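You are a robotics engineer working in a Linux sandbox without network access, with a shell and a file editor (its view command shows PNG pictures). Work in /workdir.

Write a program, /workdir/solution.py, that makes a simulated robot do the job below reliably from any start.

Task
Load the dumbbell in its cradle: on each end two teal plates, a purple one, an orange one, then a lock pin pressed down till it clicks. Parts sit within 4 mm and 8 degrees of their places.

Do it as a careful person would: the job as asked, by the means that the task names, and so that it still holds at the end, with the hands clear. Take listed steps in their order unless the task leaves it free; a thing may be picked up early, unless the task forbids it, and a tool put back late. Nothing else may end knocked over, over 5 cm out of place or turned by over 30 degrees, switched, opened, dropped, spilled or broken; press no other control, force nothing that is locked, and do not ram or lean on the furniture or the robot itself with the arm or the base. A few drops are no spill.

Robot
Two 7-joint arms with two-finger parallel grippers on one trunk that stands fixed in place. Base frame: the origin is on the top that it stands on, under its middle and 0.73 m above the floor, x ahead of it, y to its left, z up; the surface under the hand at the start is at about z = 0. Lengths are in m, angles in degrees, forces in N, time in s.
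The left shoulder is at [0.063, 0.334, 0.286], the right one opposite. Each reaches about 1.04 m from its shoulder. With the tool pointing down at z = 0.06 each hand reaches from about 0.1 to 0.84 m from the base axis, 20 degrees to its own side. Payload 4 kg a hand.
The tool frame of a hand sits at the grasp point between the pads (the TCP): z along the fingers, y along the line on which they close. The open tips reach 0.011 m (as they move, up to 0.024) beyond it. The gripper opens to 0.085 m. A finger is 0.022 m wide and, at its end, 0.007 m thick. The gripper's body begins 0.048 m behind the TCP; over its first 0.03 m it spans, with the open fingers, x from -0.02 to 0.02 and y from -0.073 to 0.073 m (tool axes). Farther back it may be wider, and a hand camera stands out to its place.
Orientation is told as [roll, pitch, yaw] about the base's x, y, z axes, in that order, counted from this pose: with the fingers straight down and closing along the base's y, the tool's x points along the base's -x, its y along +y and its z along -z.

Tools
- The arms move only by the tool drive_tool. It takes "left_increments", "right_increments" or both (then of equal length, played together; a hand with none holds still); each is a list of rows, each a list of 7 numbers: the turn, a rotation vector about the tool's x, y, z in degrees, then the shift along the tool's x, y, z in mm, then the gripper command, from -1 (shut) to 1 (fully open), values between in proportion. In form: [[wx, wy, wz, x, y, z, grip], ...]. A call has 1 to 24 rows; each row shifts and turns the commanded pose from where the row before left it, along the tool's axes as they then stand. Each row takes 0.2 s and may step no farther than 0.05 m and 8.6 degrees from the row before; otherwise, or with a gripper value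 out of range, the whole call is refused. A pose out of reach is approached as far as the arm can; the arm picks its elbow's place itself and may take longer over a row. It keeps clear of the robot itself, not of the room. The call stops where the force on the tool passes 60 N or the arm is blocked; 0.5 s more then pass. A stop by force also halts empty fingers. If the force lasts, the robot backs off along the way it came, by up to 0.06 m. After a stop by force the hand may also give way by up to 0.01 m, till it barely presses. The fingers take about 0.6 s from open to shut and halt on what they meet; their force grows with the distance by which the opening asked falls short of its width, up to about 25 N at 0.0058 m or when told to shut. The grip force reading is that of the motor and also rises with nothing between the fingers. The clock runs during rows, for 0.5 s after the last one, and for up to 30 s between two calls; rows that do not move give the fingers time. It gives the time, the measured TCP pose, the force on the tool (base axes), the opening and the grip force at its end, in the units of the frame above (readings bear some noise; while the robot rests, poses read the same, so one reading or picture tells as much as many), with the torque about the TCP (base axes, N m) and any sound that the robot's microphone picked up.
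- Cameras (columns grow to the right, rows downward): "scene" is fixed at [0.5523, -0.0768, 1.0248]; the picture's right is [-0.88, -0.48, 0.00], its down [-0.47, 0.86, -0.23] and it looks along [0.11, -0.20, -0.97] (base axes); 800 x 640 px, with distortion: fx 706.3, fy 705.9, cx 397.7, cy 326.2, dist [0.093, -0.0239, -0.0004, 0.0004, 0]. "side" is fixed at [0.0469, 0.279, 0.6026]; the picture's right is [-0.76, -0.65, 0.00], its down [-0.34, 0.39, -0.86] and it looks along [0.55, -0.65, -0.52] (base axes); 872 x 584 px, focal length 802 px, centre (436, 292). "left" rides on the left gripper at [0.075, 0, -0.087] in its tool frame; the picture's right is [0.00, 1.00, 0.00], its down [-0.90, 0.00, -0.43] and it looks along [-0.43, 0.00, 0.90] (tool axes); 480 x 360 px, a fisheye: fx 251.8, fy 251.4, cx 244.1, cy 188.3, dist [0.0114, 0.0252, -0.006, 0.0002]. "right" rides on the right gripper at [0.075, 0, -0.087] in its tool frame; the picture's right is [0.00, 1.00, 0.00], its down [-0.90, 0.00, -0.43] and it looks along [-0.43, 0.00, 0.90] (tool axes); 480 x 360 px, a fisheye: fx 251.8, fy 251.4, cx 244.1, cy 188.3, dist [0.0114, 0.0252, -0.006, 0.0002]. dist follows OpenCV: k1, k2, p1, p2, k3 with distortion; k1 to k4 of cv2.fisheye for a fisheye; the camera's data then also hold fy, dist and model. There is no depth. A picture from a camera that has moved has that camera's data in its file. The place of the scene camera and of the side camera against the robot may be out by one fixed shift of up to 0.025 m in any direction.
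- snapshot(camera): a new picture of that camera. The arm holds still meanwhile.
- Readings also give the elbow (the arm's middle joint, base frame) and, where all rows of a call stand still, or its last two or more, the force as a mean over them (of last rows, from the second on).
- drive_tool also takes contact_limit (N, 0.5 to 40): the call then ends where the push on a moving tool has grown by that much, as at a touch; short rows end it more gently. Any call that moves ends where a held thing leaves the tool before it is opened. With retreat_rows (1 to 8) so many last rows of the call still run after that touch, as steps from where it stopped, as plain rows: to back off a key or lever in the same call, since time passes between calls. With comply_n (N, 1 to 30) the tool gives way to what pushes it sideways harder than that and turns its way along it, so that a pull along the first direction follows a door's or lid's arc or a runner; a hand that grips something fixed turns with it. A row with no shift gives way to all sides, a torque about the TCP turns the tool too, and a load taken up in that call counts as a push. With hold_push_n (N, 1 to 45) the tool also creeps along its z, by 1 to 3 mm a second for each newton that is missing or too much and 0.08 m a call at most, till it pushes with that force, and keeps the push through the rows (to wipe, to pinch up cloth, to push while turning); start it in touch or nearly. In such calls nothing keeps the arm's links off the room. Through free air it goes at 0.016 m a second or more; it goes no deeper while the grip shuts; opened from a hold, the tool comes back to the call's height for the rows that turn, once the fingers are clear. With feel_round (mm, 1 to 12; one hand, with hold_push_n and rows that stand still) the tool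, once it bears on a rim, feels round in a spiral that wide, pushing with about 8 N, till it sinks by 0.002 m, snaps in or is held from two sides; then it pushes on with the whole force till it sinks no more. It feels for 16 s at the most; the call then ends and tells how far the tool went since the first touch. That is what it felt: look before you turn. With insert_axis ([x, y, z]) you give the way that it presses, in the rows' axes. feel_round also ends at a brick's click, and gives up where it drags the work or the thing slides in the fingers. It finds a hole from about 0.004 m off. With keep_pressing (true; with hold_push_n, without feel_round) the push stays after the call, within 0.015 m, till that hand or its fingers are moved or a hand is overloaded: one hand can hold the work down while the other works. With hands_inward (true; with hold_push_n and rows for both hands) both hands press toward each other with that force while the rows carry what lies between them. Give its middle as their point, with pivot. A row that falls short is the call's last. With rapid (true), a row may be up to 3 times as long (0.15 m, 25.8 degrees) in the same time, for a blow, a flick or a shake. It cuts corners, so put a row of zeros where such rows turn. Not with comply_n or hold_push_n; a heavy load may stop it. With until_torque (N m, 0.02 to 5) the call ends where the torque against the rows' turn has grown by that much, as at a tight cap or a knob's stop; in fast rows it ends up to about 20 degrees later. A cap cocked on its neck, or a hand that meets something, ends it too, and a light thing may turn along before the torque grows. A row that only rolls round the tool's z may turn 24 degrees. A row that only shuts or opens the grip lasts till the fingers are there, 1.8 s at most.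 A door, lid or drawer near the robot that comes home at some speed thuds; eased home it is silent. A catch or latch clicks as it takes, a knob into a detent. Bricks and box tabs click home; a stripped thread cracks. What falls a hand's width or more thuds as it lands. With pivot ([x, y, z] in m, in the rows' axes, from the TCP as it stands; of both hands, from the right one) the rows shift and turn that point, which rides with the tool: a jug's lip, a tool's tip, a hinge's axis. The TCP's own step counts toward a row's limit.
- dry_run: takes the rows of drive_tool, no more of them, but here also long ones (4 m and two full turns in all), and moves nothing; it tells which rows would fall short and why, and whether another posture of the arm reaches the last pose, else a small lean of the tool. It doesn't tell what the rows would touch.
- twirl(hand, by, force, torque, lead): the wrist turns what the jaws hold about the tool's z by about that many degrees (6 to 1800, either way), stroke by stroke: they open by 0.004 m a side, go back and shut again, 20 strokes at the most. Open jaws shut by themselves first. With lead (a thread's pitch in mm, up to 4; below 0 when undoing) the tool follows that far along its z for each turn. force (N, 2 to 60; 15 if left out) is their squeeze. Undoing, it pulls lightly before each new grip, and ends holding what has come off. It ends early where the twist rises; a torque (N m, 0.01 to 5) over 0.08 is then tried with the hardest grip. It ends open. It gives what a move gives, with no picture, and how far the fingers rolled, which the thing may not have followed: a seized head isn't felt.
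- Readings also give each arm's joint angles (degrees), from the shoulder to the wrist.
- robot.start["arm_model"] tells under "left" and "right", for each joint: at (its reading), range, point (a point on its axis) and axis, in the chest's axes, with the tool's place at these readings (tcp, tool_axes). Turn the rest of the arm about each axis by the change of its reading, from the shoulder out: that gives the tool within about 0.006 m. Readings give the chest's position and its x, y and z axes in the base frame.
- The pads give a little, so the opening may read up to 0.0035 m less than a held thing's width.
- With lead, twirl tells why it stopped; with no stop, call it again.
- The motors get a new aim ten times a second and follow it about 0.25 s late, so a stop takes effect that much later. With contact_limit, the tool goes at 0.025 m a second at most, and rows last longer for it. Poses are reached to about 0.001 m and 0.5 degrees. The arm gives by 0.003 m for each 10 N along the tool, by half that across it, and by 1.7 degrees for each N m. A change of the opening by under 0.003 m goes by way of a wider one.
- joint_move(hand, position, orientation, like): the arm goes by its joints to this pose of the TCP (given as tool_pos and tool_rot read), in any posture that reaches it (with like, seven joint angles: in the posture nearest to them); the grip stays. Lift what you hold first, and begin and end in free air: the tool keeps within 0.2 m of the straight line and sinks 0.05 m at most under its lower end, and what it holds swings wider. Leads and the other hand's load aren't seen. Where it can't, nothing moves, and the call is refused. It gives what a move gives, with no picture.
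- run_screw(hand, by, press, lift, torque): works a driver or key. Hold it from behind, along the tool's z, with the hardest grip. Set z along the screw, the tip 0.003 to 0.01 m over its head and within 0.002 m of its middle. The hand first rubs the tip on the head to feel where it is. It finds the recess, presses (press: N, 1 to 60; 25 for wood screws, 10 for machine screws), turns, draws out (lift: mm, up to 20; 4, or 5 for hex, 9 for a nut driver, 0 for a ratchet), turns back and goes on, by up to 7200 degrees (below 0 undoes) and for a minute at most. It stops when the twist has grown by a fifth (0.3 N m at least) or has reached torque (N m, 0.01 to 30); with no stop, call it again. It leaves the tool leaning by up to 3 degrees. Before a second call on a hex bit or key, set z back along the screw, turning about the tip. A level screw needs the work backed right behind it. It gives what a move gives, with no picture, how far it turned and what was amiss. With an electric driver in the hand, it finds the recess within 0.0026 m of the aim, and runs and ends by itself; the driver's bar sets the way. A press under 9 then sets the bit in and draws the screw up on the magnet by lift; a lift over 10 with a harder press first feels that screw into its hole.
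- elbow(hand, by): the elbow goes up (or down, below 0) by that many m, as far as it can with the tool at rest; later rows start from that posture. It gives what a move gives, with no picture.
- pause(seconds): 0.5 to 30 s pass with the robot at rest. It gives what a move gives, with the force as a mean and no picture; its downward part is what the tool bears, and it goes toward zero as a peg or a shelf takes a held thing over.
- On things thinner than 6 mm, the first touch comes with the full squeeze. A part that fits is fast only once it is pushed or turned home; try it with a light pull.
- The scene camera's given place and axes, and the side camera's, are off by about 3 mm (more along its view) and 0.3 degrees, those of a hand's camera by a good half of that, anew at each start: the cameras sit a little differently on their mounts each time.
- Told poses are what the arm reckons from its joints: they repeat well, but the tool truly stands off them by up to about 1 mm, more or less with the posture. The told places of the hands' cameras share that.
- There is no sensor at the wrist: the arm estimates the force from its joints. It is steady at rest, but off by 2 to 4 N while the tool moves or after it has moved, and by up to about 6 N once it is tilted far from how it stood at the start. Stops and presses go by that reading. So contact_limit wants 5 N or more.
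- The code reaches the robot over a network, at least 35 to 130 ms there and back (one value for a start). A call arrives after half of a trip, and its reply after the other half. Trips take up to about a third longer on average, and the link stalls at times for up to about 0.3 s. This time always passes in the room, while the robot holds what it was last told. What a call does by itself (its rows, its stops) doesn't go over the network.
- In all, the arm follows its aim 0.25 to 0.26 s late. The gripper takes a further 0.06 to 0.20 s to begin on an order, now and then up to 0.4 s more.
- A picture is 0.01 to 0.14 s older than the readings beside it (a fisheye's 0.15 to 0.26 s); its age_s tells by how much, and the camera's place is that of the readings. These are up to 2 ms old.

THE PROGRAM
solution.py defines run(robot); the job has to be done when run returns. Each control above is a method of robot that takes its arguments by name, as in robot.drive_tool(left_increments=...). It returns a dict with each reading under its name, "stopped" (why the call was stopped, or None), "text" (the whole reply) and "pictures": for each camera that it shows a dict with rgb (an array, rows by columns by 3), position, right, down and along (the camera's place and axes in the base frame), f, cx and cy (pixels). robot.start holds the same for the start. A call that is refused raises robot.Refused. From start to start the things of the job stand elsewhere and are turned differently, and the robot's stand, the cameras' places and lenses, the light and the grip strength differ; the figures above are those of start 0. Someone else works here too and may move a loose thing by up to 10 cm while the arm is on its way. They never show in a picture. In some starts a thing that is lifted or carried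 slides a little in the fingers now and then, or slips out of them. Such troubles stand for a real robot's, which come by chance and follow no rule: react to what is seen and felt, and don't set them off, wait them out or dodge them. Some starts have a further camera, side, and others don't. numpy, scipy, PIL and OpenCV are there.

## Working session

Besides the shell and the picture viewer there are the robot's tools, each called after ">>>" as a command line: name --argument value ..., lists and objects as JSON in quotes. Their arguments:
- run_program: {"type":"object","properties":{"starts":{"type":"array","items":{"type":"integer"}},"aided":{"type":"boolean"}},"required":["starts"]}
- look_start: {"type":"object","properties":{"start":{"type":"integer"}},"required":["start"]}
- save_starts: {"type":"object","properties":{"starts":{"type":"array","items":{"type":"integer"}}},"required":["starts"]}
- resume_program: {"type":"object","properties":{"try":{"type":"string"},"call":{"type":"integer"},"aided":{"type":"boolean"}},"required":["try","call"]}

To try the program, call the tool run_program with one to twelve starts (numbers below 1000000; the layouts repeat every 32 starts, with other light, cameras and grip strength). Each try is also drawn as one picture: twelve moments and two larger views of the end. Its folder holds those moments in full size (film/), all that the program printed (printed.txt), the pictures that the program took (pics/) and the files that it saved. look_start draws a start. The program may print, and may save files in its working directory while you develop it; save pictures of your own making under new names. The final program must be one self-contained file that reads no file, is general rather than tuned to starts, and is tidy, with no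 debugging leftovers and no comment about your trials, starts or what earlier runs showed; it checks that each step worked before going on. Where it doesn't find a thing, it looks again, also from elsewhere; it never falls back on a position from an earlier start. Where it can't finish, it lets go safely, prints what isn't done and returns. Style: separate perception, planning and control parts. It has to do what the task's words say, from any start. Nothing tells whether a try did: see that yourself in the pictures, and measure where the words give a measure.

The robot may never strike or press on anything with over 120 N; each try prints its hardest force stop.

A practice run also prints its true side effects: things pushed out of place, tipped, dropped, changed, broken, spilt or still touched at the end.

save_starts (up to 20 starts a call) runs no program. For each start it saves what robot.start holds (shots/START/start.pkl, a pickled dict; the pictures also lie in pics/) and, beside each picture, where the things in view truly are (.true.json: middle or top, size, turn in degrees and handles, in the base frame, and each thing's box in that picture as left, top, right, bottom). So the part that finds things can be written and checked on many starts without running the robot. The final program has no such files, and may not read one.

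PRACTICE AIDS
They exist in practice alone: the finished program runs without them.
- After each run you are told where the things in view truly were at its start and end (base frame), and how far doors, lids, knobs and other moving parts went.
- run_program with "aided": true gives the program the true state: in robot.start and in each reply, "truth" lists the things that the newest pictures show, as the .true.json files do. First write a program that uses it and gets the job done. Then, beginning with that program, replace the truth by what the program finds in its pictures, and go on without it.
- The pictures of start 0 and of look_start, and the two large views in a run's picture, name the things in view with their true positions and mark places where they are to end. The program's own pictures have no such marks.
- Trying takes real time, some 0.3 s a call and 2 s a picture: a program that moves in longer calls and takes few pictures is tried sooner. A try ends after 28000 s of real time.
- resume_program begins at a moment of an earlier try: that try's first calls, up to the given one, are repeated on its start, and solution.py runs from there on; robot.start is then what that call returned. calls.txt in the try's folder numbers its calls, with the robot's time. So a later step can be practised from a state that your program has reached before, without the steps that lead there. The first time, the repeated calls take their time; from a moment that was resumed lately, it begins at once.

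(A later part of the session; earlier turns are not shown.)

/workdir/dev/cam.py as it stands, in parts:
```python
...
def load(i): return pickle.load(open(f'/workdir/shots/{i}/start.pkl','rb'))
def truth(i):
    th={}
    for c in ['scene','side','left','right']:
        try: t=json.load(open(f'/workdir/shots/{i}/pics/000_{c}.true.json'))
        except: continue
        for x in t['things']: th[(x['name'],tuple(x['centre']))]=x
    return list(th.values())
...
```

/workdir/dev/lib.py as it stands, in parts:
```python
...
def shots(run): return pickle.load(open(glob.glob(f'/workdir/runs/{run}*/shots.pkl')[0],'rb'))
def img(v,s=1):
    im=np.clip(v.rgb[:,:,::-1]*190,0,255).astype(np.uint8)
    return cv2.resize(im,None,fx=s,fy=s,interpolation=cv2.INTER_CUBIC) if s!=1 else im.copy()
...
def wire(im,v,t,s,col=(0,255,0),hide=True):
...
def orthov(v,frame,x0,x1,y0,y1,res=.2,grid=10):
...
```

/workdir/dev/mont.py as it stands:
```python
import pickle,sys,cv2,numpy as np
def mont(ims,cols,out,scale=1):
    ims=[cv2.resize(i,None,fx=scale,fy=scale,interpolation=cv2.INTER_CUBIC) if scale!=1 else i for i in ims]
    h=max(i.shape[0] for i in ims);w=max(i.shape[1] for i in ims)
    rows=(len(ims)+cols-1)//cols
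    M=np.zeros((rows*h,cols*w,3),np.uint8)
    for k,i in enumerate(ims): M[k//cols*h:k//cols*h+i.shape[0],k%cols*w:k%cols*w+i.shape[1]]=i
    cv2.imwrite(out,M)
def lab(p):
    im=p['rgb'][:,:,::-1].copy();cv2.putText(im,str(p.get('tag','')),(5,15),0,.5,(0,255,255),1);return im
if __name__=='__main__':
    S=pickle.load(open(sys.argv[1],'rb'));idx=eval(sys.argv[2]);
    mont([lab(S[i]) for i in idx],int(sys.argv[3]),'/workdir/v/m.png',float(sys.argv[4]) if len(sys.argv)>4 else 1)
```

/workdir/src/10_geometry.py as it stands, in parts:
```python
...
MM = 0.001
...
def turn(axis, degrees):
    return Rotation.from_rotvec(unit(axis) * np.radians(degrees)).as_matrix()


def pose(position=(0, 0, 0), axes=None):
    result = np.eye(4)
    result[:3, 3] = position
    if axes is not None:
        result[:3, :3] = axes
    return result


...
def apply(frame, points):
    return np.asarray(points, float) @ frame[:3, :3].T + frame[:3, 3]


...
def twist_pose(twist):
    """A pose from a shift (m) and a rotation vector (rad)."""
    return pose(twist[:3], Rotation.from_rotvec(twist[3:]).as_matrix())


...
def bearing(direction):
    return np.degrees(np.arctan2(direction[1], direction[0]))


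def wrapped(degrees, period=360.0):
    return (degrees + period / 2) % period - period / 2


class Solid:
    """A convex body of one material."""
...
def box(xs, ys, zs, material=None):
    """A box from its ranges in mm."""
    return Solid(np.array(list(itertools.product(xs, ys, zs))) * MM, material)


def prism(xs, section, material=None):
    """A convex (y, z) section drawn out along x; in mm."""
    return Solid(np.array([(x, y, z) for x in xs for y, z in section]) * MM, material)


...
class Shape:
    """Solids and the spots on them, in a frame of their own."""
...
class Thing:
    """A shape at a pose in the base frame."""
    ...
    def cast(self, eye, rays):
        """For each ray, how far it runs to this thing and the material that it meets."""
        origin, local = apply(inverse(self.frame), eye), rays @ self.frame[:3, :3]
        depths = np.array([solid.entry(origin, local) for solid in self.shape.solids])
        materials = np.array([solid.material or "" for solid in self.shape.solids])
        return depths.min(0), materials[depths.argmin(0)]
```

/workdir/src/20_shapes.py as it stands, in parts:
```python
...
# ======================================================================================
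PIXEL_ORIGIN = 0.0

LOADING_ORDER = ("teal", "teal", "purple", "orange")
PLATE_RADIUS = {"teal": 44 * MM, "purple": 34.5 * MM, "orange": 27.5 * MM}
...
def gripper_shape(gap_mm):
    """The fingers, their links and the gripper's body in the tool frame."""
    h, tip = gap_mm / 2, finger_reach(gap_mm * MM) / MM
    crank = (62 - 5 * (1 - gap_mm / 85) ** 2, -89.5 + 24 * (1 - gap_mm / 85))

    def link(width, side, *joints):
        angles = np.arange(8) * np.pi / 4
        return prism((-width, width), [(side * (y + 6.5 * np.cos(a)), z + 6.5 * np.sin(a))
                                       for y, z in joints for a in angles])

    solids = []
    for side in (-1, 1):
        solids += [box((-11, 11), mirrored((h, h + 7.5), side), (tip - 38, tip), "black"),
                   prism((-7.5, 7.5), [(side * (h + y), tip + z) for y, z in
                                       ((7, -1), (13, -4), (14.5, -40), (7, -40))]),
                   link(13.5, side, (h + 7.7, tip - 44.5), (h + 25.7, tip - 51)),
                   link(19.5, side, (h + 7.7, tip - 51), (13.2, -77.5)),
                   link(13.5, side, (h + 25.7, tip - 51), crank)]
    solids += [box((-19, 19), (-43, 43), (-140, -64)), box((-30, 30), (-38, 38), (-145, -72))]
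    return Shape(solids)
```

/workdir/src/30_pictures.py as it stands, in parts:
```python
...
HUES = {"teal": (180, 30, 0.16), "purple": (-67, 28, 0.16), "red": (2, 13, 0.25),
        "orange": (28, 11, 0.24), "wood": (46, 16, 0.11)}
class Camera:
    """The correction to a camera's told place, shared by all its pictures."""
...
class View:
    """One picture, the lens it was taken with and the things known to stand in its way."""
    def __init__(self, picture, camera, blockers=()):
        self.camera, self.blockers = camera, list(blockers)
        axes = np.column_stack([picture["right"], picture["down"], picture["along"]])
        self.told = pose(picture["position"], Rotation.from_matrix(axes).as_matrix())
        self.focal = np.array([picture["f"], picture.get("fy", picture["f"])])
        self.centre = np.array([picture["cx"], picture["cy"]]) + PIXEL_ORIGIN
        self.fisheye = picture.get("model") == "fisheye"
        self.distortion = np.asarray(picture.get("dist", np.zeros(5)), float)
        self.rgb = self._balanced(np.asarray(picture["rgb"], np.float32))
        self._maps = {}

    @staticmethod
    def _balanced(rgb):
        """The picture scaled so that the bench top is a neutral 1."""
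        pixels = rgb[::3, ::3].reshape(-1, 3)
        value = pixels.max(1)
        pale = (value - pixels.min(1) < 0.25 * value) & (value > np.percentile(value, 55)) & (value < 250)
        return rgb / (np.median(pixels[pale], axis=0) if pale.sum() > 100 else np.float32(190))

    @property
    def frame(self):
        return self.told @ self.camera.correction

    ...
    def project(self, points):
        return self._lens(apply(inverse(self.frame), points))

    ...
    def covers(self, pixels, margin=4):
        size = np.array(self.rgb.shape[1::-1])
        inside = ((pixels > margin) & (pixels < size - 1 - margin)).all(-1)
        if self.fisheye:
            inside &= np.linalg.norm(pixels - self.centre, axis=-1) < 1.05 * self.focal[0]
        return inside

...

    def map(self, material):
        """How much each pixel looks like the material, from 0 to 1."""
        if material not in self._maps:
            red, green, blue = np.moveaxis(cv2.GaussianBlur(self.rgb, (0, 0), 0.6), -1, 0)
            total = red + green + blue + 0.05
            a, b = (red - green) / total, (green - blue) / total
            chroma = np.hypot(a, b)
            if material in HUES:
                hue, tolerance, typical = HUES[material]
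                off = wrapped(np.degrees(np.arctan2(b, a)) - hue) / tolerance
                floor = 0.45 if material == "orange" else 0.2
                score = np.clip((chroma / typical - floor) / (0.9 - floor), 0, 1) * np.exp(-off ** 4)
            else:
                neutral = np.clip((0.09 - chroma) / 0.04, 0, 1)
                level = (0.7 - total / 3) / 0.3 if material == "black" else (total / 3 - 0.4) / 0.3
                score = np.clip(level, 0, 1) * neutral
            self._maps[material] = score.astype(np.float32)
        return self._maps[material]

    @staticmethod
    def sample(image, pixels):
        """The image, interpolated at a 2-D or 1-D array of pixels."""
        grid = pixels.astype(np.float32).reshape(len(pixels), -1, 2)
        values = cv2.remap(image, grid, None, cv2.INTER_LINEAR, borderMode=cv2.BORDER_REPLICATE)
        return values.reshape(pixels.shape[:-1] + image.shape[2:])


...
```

View /workdir/v/m.png

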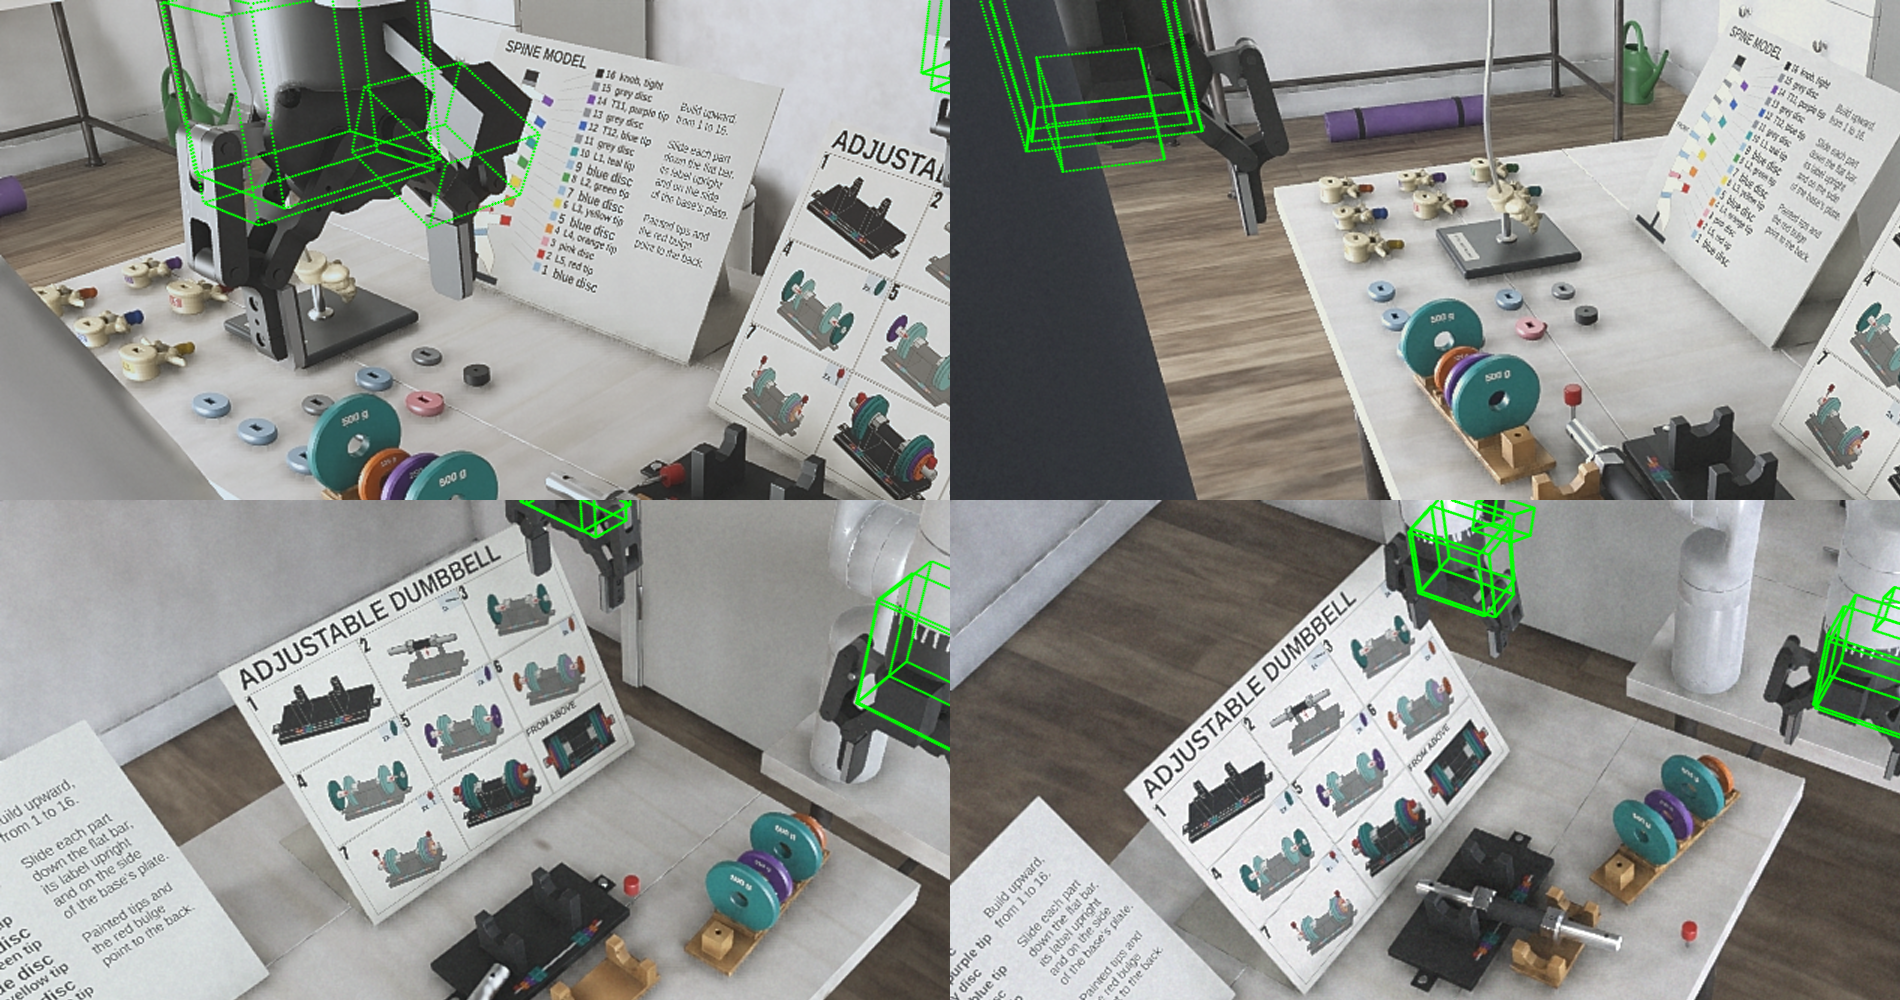

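View /workdir/runs/007_start22/film.png

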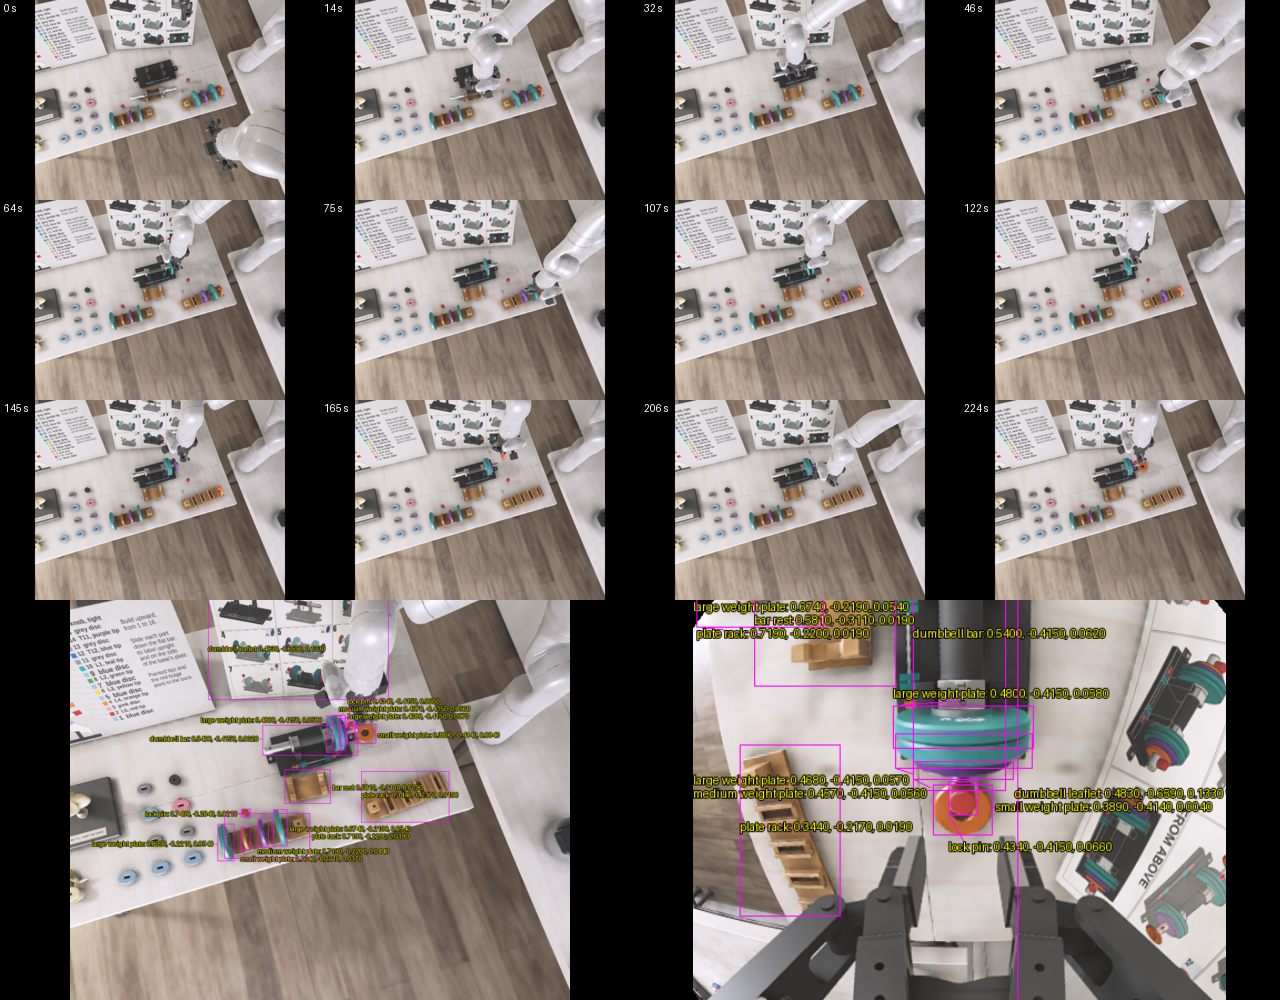

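```bash
cd /workdir; cat > /tmp/a.py <<'E'
exec(open('/workdir/dev/lib.py').read())
ims=[]
for i in (5,13):
    s=load(i);v=View(s['pictures']['side'],Camera());im=img(v,1)
    t=[t for t in truth(i) if 'leaf' in t['name']][0]
    f=pose(np.array(t['centre'])*[1,1,0],turn(Z,t['yaw']-180))
    wire(im,v,Thing('l',Shape([prism((-210,210),[(96.5,0),(-96.5,0),(96.5-265*np.tan(np.radians(35)),265)])]),f),1,hide=False)
    ims.append(im)
S=shots('007')
cam=Camera();cam.correction=twist_pose(np.array([1.48e-3,-.33e-3,1.44e-3,-.11/57.3,0,0]))
S6=shots('006')
for p,z in ((S[20],.019),(S[21],.019),(S6[13],.019),(S6[14],.019)):
    v=View(p,cam);ims.append(orthov(v,pose([.3445,-.2175,z],turn(Z,5)),-125,125,-50,50,.29))
mont(ims[:2],2,'v/m1.png');mont(ims[2:],2,'v/m2.png')
a=cv2.imread('v/m1.png');b=cv2.imread('v/m2.png');w=min(a.shape[1],b.shape[1]);cv2.imwrite('v/m.png',np.vstack([a[:,:w],b[:,:w]]))
E
python3 /tmp/a.py
```

```text
(no output)
```

View /workdir/v/m.png

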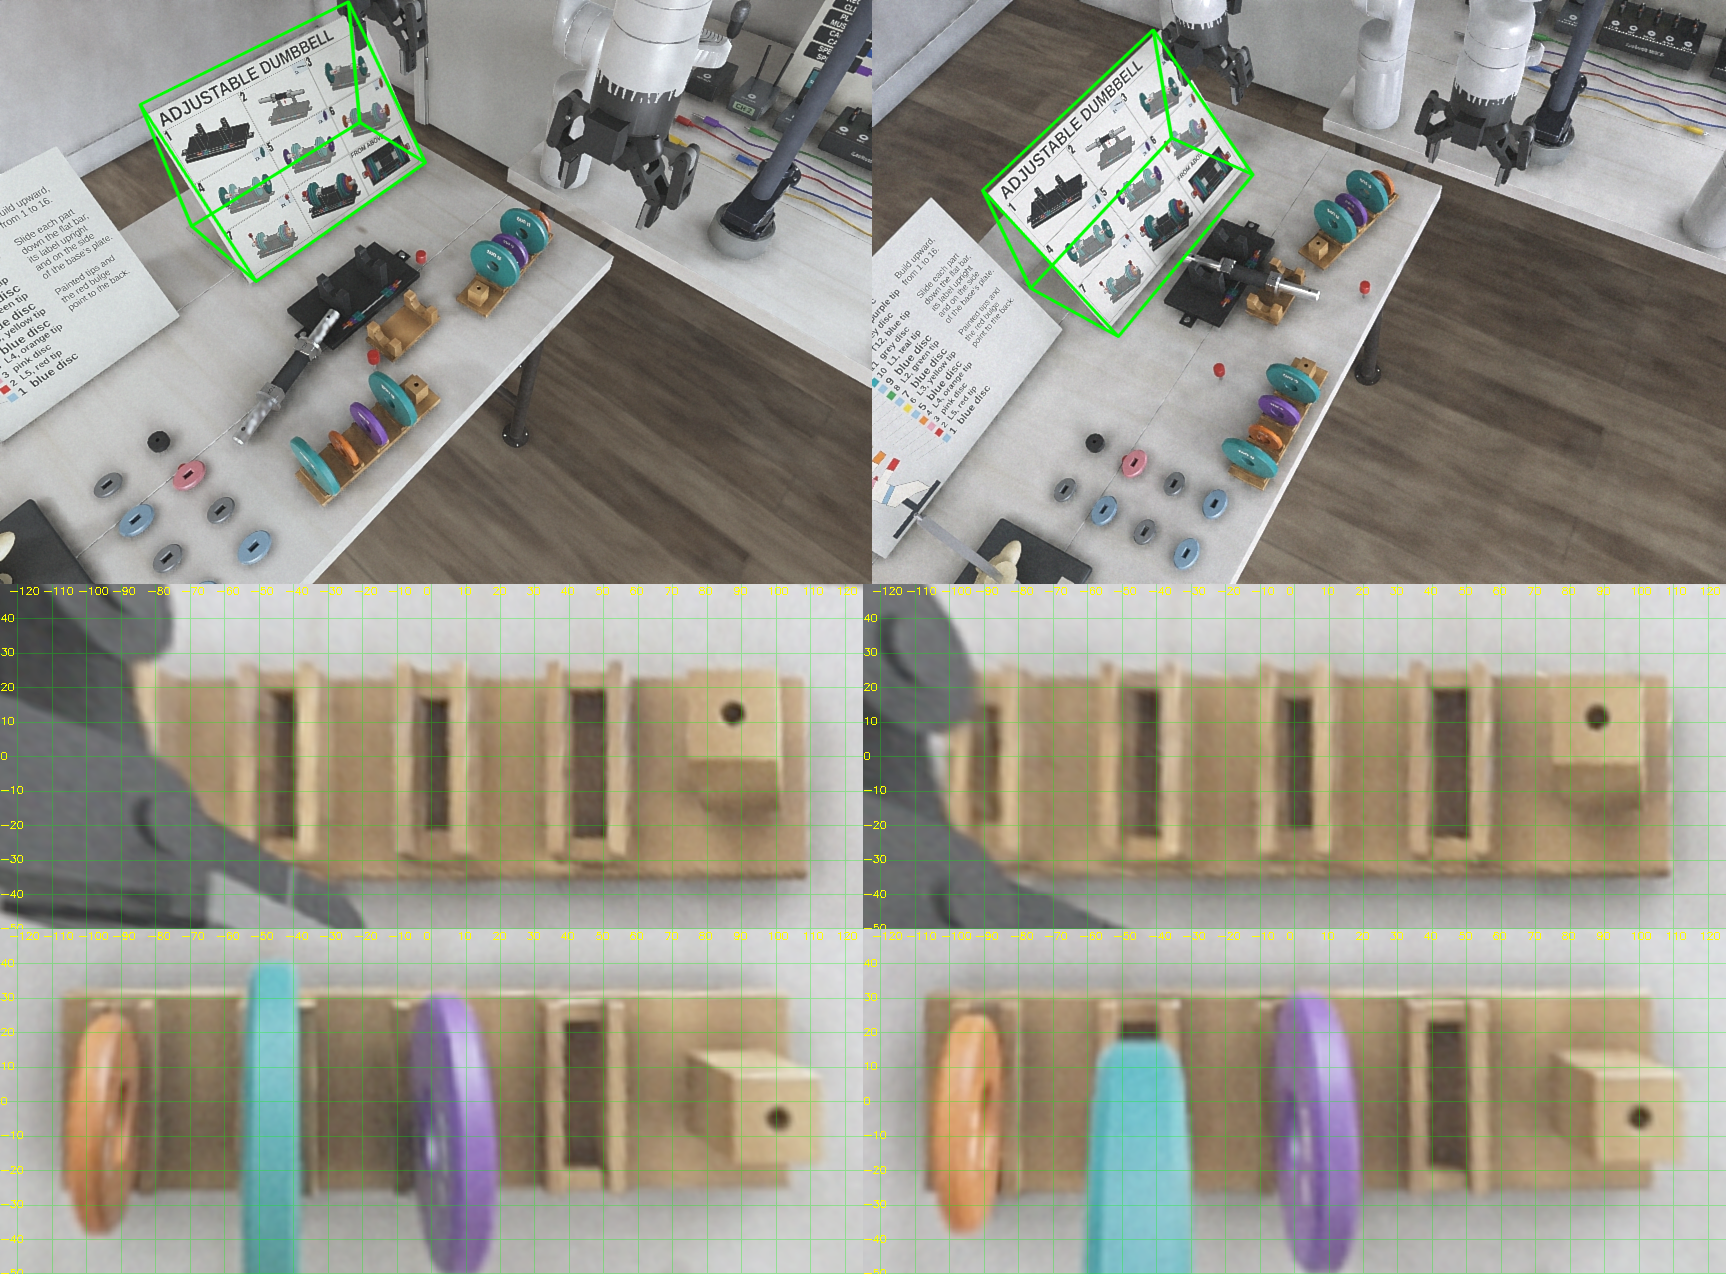

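```bash
cd /workdir
python3 - <<'E'
import re
p='/workdir/src/20_shapes.py';s=open(p).read()
s=s.replace("PIXEL_ORIGIN = 0.0\n","")
s=s.replace('''    solids += [box((-19, 19), (-43, 43), (-140, -64)), box((-30, 30), (-38, 38), (-145, -72))]
    return Shape(solids)''','''    body = [box((-19, 19), (-43, 43), (-140, -64)), box((-30, 30), (-38, 38), (-145, -72))]
    return Shape(solids + body)


def wrist_shape():
    """The camera, its bracket and the wrist in the tool frame."""
    housing = [(x, y, z) for y in (-23, 23) for x, z in ((54, -95), (96, -75), (112, -108), (70, -128))]
    angles = np.arange(16) * np.pi / 8
    wrist = [(48 * np.cos(a), 48 * np.sin(a), z) for a in angles for z in (-125, -360)]
    return Shape([Solid(np.array(housing) * MM), Solid(np.array(wrist) * MM), box((30, 80), (-12, 12), (-150, -110))])


WRIST = wrist_shape()''')
open(p,'w').write(s)
p='/workdir/src/30_pictures.py';s=open(p).read()
s=s.replace(" + PIXEL_ORIGIN","")
old=s[s.index("    def map(self, material):"):s.index("    @staticmethod\n    def sample")]
new='''    def map(self, material):
        """How much each pixel looks like the material, from 0 to 1."""
        if material not in self._maps:
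            red, green, blue = np.moveaxis(cv2.GaussianBlur(self.rgb, (0, 0), 0.6), -1, 0)
            total = red + green + blue + 0.05
            a, b = (red - green) / total, (green - blue) / total
            chroma = np.hypot(a, b)
            if material in HUES:
                hue, tolerance, typical = HUES[material]
                off = wrapped(np.degrees(np.arctan2(b, a)) - hue) / tolerance
                floor = 0.45 if material == "orange" else 0.2
                score = np.clip((chroma / typical - floor) / (0.9 - floor), 0, 1) * np.exp(-off ** 4)
            elif material == "edge":
                slope = np.hypot(*np.gradient(cv2.GaussianBlur(total / 3, (0, 0), 0.8)))
                score = cv2.GaussianBlur(np.clip((slope - 0.008) / 0.04, 0, 1), (0, 0), 1.0)
            else:
                neutral = np.clip((0.09 - chroma) / 0.04, 0, 1)
                level = (0.7 - total / 3) / 0.3 if material == "black" else (total / 3 - 0.4) / 0.3
                score = np.clip(level, 0, 1) * neutral
            self._maps[material] = score.astype(np.float32)
        return self._maps[material]

'''
s=s.replace(old,new)
open(p,'w').write(s)
E
cat > src/40_search.py <<'E'
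# ======================================================================================
# Perception, part 2: searching the views for a thing that may be anywhere on the bench
# ======================================================================================

def ring(radius, count, x=0.0):
    angles = np.arange(count) * 2 * np.pi / count
    return np.column_stack([np.full(count, x), radius * np.cos(angles), radius * np.sin(angles)])


def lattice(xs, ys, zs):
    return np.array(list(itertools.product(xs, ys, zs)), float) * MM


def border(half_x, half_y, z):
    return np.vstack([lattice(np.linspace(-half_x, half_x, 9), (-half_y, half_y), [z]),
                      lattice((-half_x, half_x), np.array([-0.5, 0.5]) * half_y, [z]).repeat(2, 0)])


def plate_pattern(colour):
    radius = PLATE_RADIUS[colour]
    return [(colour, np.vstack([ring(radius - 3 * MM, 16), ring(0.6 * radius, 6)]), 1.0),
            (colour, ring(radius + 6 * MM, 12), -0.4)]


SLEEVE_XS = (-116, -98, -80, -62, 62, 80, 98, 116)

# For each kind: points of its own frame, the material that they show, and whether it speaks
# for the thing (weight above 0) or against it. The first entry is the thing's main colour.
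PATTERNS = {
    **{colour: plate_pattern(colour) for colour in PLATE_RADIUS},
    "pin": [("red", np.vstack([ring(6.5 * MM, 5, 6 * MM), ring(6.5 * MM, 5, -6 * MM)]), 0.8),
            ("red", ring(16 * MM, 8), -0.4), ("edge", lattice((20, 25, 30), [0], [0]), 0.2)],
    "bar": [("black", lattice((-26, -13, 0, 13, 26), (-9, 0, 9), [0]), 0.45),
            ("black", lattice(SLEEVE_XS, (-4, 4), [0]), -0.7),
            ("edge", lattice(SLEEVE_XS, (-9.5, 9.5), [0]), 0.7), ("edge", lattice(SLEEVE_XS, (-19, 19), [0]), -0.25)],
    "cradle": [("black", np.vstack([border(93, 48, 12), lattice((-105, 105), (-7, 7), [4])]), 1.0),
               ("black", border(107, 62, 6), -1.0)],
    "rack": [("wood", border(104, 25, 10), 1.0), ("wood", border(117, 38, 8), -0.7)],
    "rest": [("wood", border(50, 25, 12), 1.0), ("wood", border(64, 40, 8), -0.7)],
}


def attitudes(pitches, yaw_span, yaw_step):
    """Axes whose x points up or down by the pitches, at all yaws."""
    return np.array([turn(Z, yaw) @ turn(Y, pitch) for pitch in pitches
                     for yaw in np.arange(0, yaw_span, yaw_step if abs(pitch) < 90 else yaw_span)])


STANDING = np.array([1.0, 1.0, 0.0, 0.0, 0.0, 1.0])
LOOSE = np.ones(6)

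# For each kind: the heights (mm) and attitudes to try, and which of its six freedoms it has.
POSTURES = {
    **{colour: (np.arange(5, 70, 10), attitudes((0, -35, 35, 90), 180, 20), LOOSE) for colour in PLATE_RADIUS},
    "pin": (np.array([9, 20, 33, 46, 62, 78]), attitudes((0, -90, 90), 360, 20), LOOSE),
    "bar": (np.array([20, 32, 45, 60]), attitudes([0], 180, 6), LOOSE * [1, 1, 1, 0, 0.5, 0.5]),
    "cradle": (np.array([0]), attitudes([0], 180, 10), STANDING),
    "rack": (np.array([0]), attitudes([0], 180, 10), STANDING),
    "rest": (np.array([0]), attitudes([0], 180, 10), STANDING),
}


class Search:
    """Rates poses by the colours that the views show at the points of a kind's pattern."""

    SHRINK = 2

    def __init__(self, views, low, high):
        self.views, self.low, self.high = views, low, high
        self.random = np.random.default_rng(0)
        self.rays, self.depths = [], []
        for view in views:
            rows, columns = np.mgrid[:view.rgb.shape[0]:self.SHRINK, :view.rgb.shape[1]:self.SHRINK]
            pixels = np.stack([columns, rows], -1)
            self.rays.append(view.rays(pixels.reshape(-1, 2)))
            self.depths.append(np.where(view.covers(pixels), np.float32(9), np.float32(0)))
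            for blocker in view.blockers:
                self._cover(len(self.rays) - 1, blocker)

    def _cover(self, index, thing):
        eye, rays, depth = self.views[index].eye, self.rays[index], self.depths[index].reshape(-1)
        towards = apply(thing.frame, (thing.shape.low + thing.shape.high) / 2) - eye
        radius = np.linalg.norm(thing.shape.high - thing.shape.low) / 2
        near = towards @ towards - (rays @ towards) ** 2 < radius ** 2
        depth[near] = np.minimum(depth[near], thing.cast(eye, rays[near])[0])

    def add(self, thing):
        """From now on, what lies in or behind this thing counts as unseen."""
        for index in range(len(self.views)):
            self._cover(index, thing)

    def evidence(self, material, points):
        """For each row of points: their mean likeness to the material, and the share of them in sight."""
        total, count = 0, 0
        for view, depth in zip(self.views, self.depths):
            pixels = view.project(points)
            column, row = np.moveaxis(np.rint(pixels / self.SHRINK).astype(int), -1, 0)
            nearest = depth[row.clip(0, depth.shape[0] - 1), column.clip(0, depth.shape[1] - 1)]
            seen = (np.linalg.norm(points - view.eye, axis=-1) < nearest + 2 * MM) & view.covers(pixels)
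            total = total + (View.sample(view.map(material), pixels) * seen).sum(-1)
            count = count + seen.sum(-1)
        return total / np.maximum(count, 1), count / (points.shape[-2] * len(self.views))

    def rate(self, kind, frames):
        score, sight = 0, None
        for material, points, weight in PATTERNS[kind]:
            placed = points @ frames[:, :3, :3].transpose(0, 2, 1) + frames[:, None, :3, 3]
            likeness, share = self.evidence(material, placed)
            score, sight = score + weight * likeness, share if sight is None else sight
        return score * np.minimum(sight / 0.25, 1)

    def _seeds(self, kind, most):
        """Places at which the views agree on the kind's main colour."""
        xs, ys = (np.arange(low, high, 7 * MM) for low, high in zip(self.low, self.high))
        reach = 15 * MM if kind in PLATE_RADIUS else 0
        offsets = np.vstack([np.eye(3), -np.eye(3)]) * reach if reach else np.zeros((1, 3))
        seeds, scores = [], []
        for height in POSTURES[kind][0]:
            places = np.stack(np.meshgrid(xs, ys, height * MM), -1).reshape(-1, 3)
            lift = np.maximum(0, 10 * MM - places[0, 2]) * Z
            likeness, share = self.evidence(PATTERNS[kind][0][0], places[:, None] + lift)
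            places = places[(likeness > (0.15 if reach else 0.45)) & (share > 0)]
            if len(places):
                likeness, _ = self.evidence(PATTERNS[kind][0][0], places[:, None] + lift + offsets)
                seeds.append(places)
                scores.append(likeness + 0.3 * self.random.random(len(places)))
        return np.vstack(seeds)[np.argsort(-np.concatenate(scores))[:most]] if seeds else np.empty((0, 3))

    def climb(self, kind, frames, shift=8 * MM, angle=np.radians(12)):
        """Each frame moved to a better rated one nearby, and their ratings."""
        count, tries = len(frames), 40
        for scale in (1, 1, 0.6, 0.6, 0.35, 0.2):
            twists = self.random.normal(size=(count, tries, 6)) * scale * POSTURES[kind][2]
            twists *= self.random.random((count, tries, 6)) < 0.6
            twists[:, 0] = 0
            steps = np.tile(np.eye(4), (count, tries, 1, 1))
            steps[..., :3, :3] = Rotation.from_rotvec(twists[..., 3:].reshape(-1, 3) * angle).as_matrix(
                ).reshape(count, tries, 3, 3)
            steps[..., :3, 3] = twists[..., :3] * shift
            trials = frames[:, None] @ steps
            scores = self.rate(kind, trials.reshape(-1, 4, 4)).reshape(count, tries)
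            frames = trials[np.arange(count), scores.argmax(1)]
        return frames, scores.max(1)

    def candidates(self, kind, count):
        """The best rated poses that differ from each other, best first, with their ratings."""
        axes = POSTURES[kind][1]
        seeds = self._seeds(kind, 12000 // len(axes))
        if not len(seeds):
            return []
        frames = np.tile(np.eye(4), (len(seeds), len(axes), 1, 1))
        frames[..., :3, :3], frames[..., :3, 3] = axes, seeds[:, None]
        frames = frames.reshape(-1, 4, 4)
        frames, _ = self._distinct(frames, self.rate(kind, frames), 2 * count)
        return list(zip(*self._distinct(*self.climb(kind, frames), count)))

    @staticmethod
    def _distinct(frames, scores, count):
        chosen, left = [], np.ones(len(frames), bool)
        while len(chosen) < count and left.any():
            best = np.flatnonzero(left)[scores[left].argmax()]
            chosen.append(best)
            left &= np.linalg.norm(frames[:, :3, 3] - frames[best, :3, 3], axis=1) > 16 * MM
        return frames[chosen], scores[chosen]
E
cat > /tmp/a.py <<'E'
exec(open('/workdir/dev/lib.py').read())
import time
for i in range(32):
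    s=load(i);t0=time.time();v=View(s['pictures']['scene'],Camera())
    S=Search([v],(.1,-.75),(1.0,.1));C=S.candidates('cradle',3)
    print(i,[((f[:2,3]*1e3).round().tolist(),round(wrapped(bearing(f[:3,0]),180)),round(float(r),2)) for f,r in C],round(time.time()-t0,1))
E
python3 /tmp/a.py
```

```text
0 [([531.0, -428.0], 0, 0.66), ([126.0, -435.0], 88, 0.65), ([123.0, -415.0], 86, 0.59)] 0.2
1 [([556.0, -477.0], 0, 0.62), ([544.0, -461.0], 10, 0.45), ([568.0, -450.0], -39, 0.44)] 0.2
2 [([537.0, -479.0], 11, 0.5), ([551.0, -452.0], -15, 0.5), ([528.0, -445.0], 19, 0.45)] 0.2
3 [([539.0, -427.0], -1, 0.5), ([526.0, -410.0], 14, 0.43), ([551.0, -401.0], -38, 0.41)] 0.2
4 [([536.0, -432.0], 1, 0.63), ([545.0, -414.0], -9, 0.51), ([570.0, -380.0], -61, 0.43)] 0.2
5 [([549.0, -403.0], -1, 0.78), ([499.0, -404.0], 1, 0.53), ([597.0, -403.0], 0, 0.53)] 0.2
6 [([540.0, -530.0], 0, 0.79), ([200.0, -146.0], -90, 0.49), ([202.0, -112.0], 89, 0.45)] 0.2
7 [([520.0, -420.0], -1, 0.63), ([455.0, -420.0], 1, 0.34), ([607.0, -420.0], 20, 0.31)] 0.2
8 [([645.0, -426.0], 0, 0.66), ([108.0, -491.0], 0, 0.51), ([293.0, -52.0], 90, 0.51)] 0.2
9 [([536.0, -470.0], 0, 0.67), ([114.0, -511.0], 89, 0.6), ([114.0, -488.0], 89, 0.58)] 0.2
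10 [([530.0, -428.0], 0, 0.68), ([231.0, -701.0], 75, 0.66), ([242.0, -638.0], 80, 0.5)] 0.2
11 [([576.0, -475.0], 0, 0.74), ([589.0, -449.0], -39, 0.49), ([167.0, -585.0], -90, 0.43)] 0.2
12 [([532.0, -417.0], -1, 0.73), ([116.0, -480.0], -90, 0.66), ([121.0, -452.0], 90, 0.65)] 0.2
13 [([323.0, -635.0], 52, 0.59), ([544.0, -433.0], -1, 0.57), ([551.0, -413.0], -10, 0.51)] 0.2
14 [([527.0, -421.0], 0, 0.7), ([135.0, -668.0], 72, 0.57), ([574.0, -421.0], -1, 0.47)] 0.2
15 [([559.0, -412.0], 1, 0.77), ([109.0, -471.0], 2, 0.56), ([110.0, -735.0], 42, 0.51)] 0.2
16 [([533.0, -396.0], 0, 0.62), ([221.0, -736.0], 80, 0.46), ([541.0, -419.0], 5, 0.42)] 0.2
17 [([521.0, -431.0], 0, 0.68), ([232.0, -750.0], -70, 0.54), ([533.0, -420.0], -14, 0.5)] 0.2
18 [([553.0, -399.0], 0, 0.63), ([101.0, -421.0], -36, 0.54), ([144.0, -405.0], 89, 0.54)] 0.2
19 [([541.0, -459.0], -4, 0.66), ([548.0, -430.0], -1, 0.55), ([202.0, -49.0], 88, 0.47)] 0.2
20 [([540.0, -501.0], 0, 0.81), ([122.0, -668.0], 89, 0.66), ([124.0, -527.0], 90, 0.56)] 0.2
21 [([551.0, -462.0], 0, 0.87), ([120.0, -729.0], 60, 0.58), ([134.0, -671.0], -89, 0.51)] 0.2
22 [([535.0, -410.0], 0, 0.76), ([524.0, -386.0], 38, 0.5), ([300.0, -78.0], 1, 0.48)] 0.2
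23 [([540.0, -477.0], -5, 0.66), ([546.0, -453.0], -1, 0.5), ([490.0, -480.0], 71, 0.46)] 0.2
24 [([548.0, -406.0], 0, 0.69), ([572.0, -373.0], -50, 0.49), ([324.0, -619.0], 22, 0.4)] 0.2
25 [([559.0, -405.0], 0, 0.59), ([540.0, -408.0], -18, 0.46), ([99.0, -461.0], 3, 0.44)] 0.2
26 [([548.0, -411.0], 0, 0.7), ([198.0, -43.0], 90, 0.42), ([569.0, -376.0], -50, 0.37)] 0.2
27 [([536.0, -505.0], -1, 0.74), ([607.0, -505.0], 0, 0.44), ([582.0, -505.0], 0, 0.43)] 0.2
28 [([574.0, -471.0], 2, 0.64), ([161.0, -746.0], -85, 0.58), ([519.0, -471.0], 1, 0.41)] 0.2
29 [([527.0, -414.0], 0, 0.65), ([114.0, -421.0], 87, 0.42), ([143.0, -299.0], 90, 0.38)] 0.2
30 [([554.0, -415.0], 1, 0.67), ([108.0, -517.0], -45, 0.43), ([506.0, -465.0], 80, 0.41)] 0.2
31 [([648.0, -529.0], 0, 0.61), ([148.0, -583.0], -1, 0.47), ([102.0, -736.0], 90, 0.42)] 0.2
```

```bash
cd /workdir; cat > /tmp/a.py <<'E'
exec(open('/workdir/dev/lib.py').read())
ims=[]
for i in (2,3,19,23,25,13):
    s=load(i);v=View(s['pictures']['scene'],Camera())
    xs=np.arange(.36,.76,.00125);ys=np.arange(-.24,-.56,-.00125);A,B=np.meshgrid(xs,ys)
    px=v.project(np.stack([A,B,0*A+.012],-1))
    ims.append(View.sample(img(v),px))
    for m in('black','edge'): ims.append(cv2.cvtColor((View.sample(v.map(m),px)*255).astype(np.uint8),cv2.COLOR_GRAY2BGR))
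mont(ims,6,'v/m.png')
E
python3 /tmp/a.py
```

```text
(no output)
```

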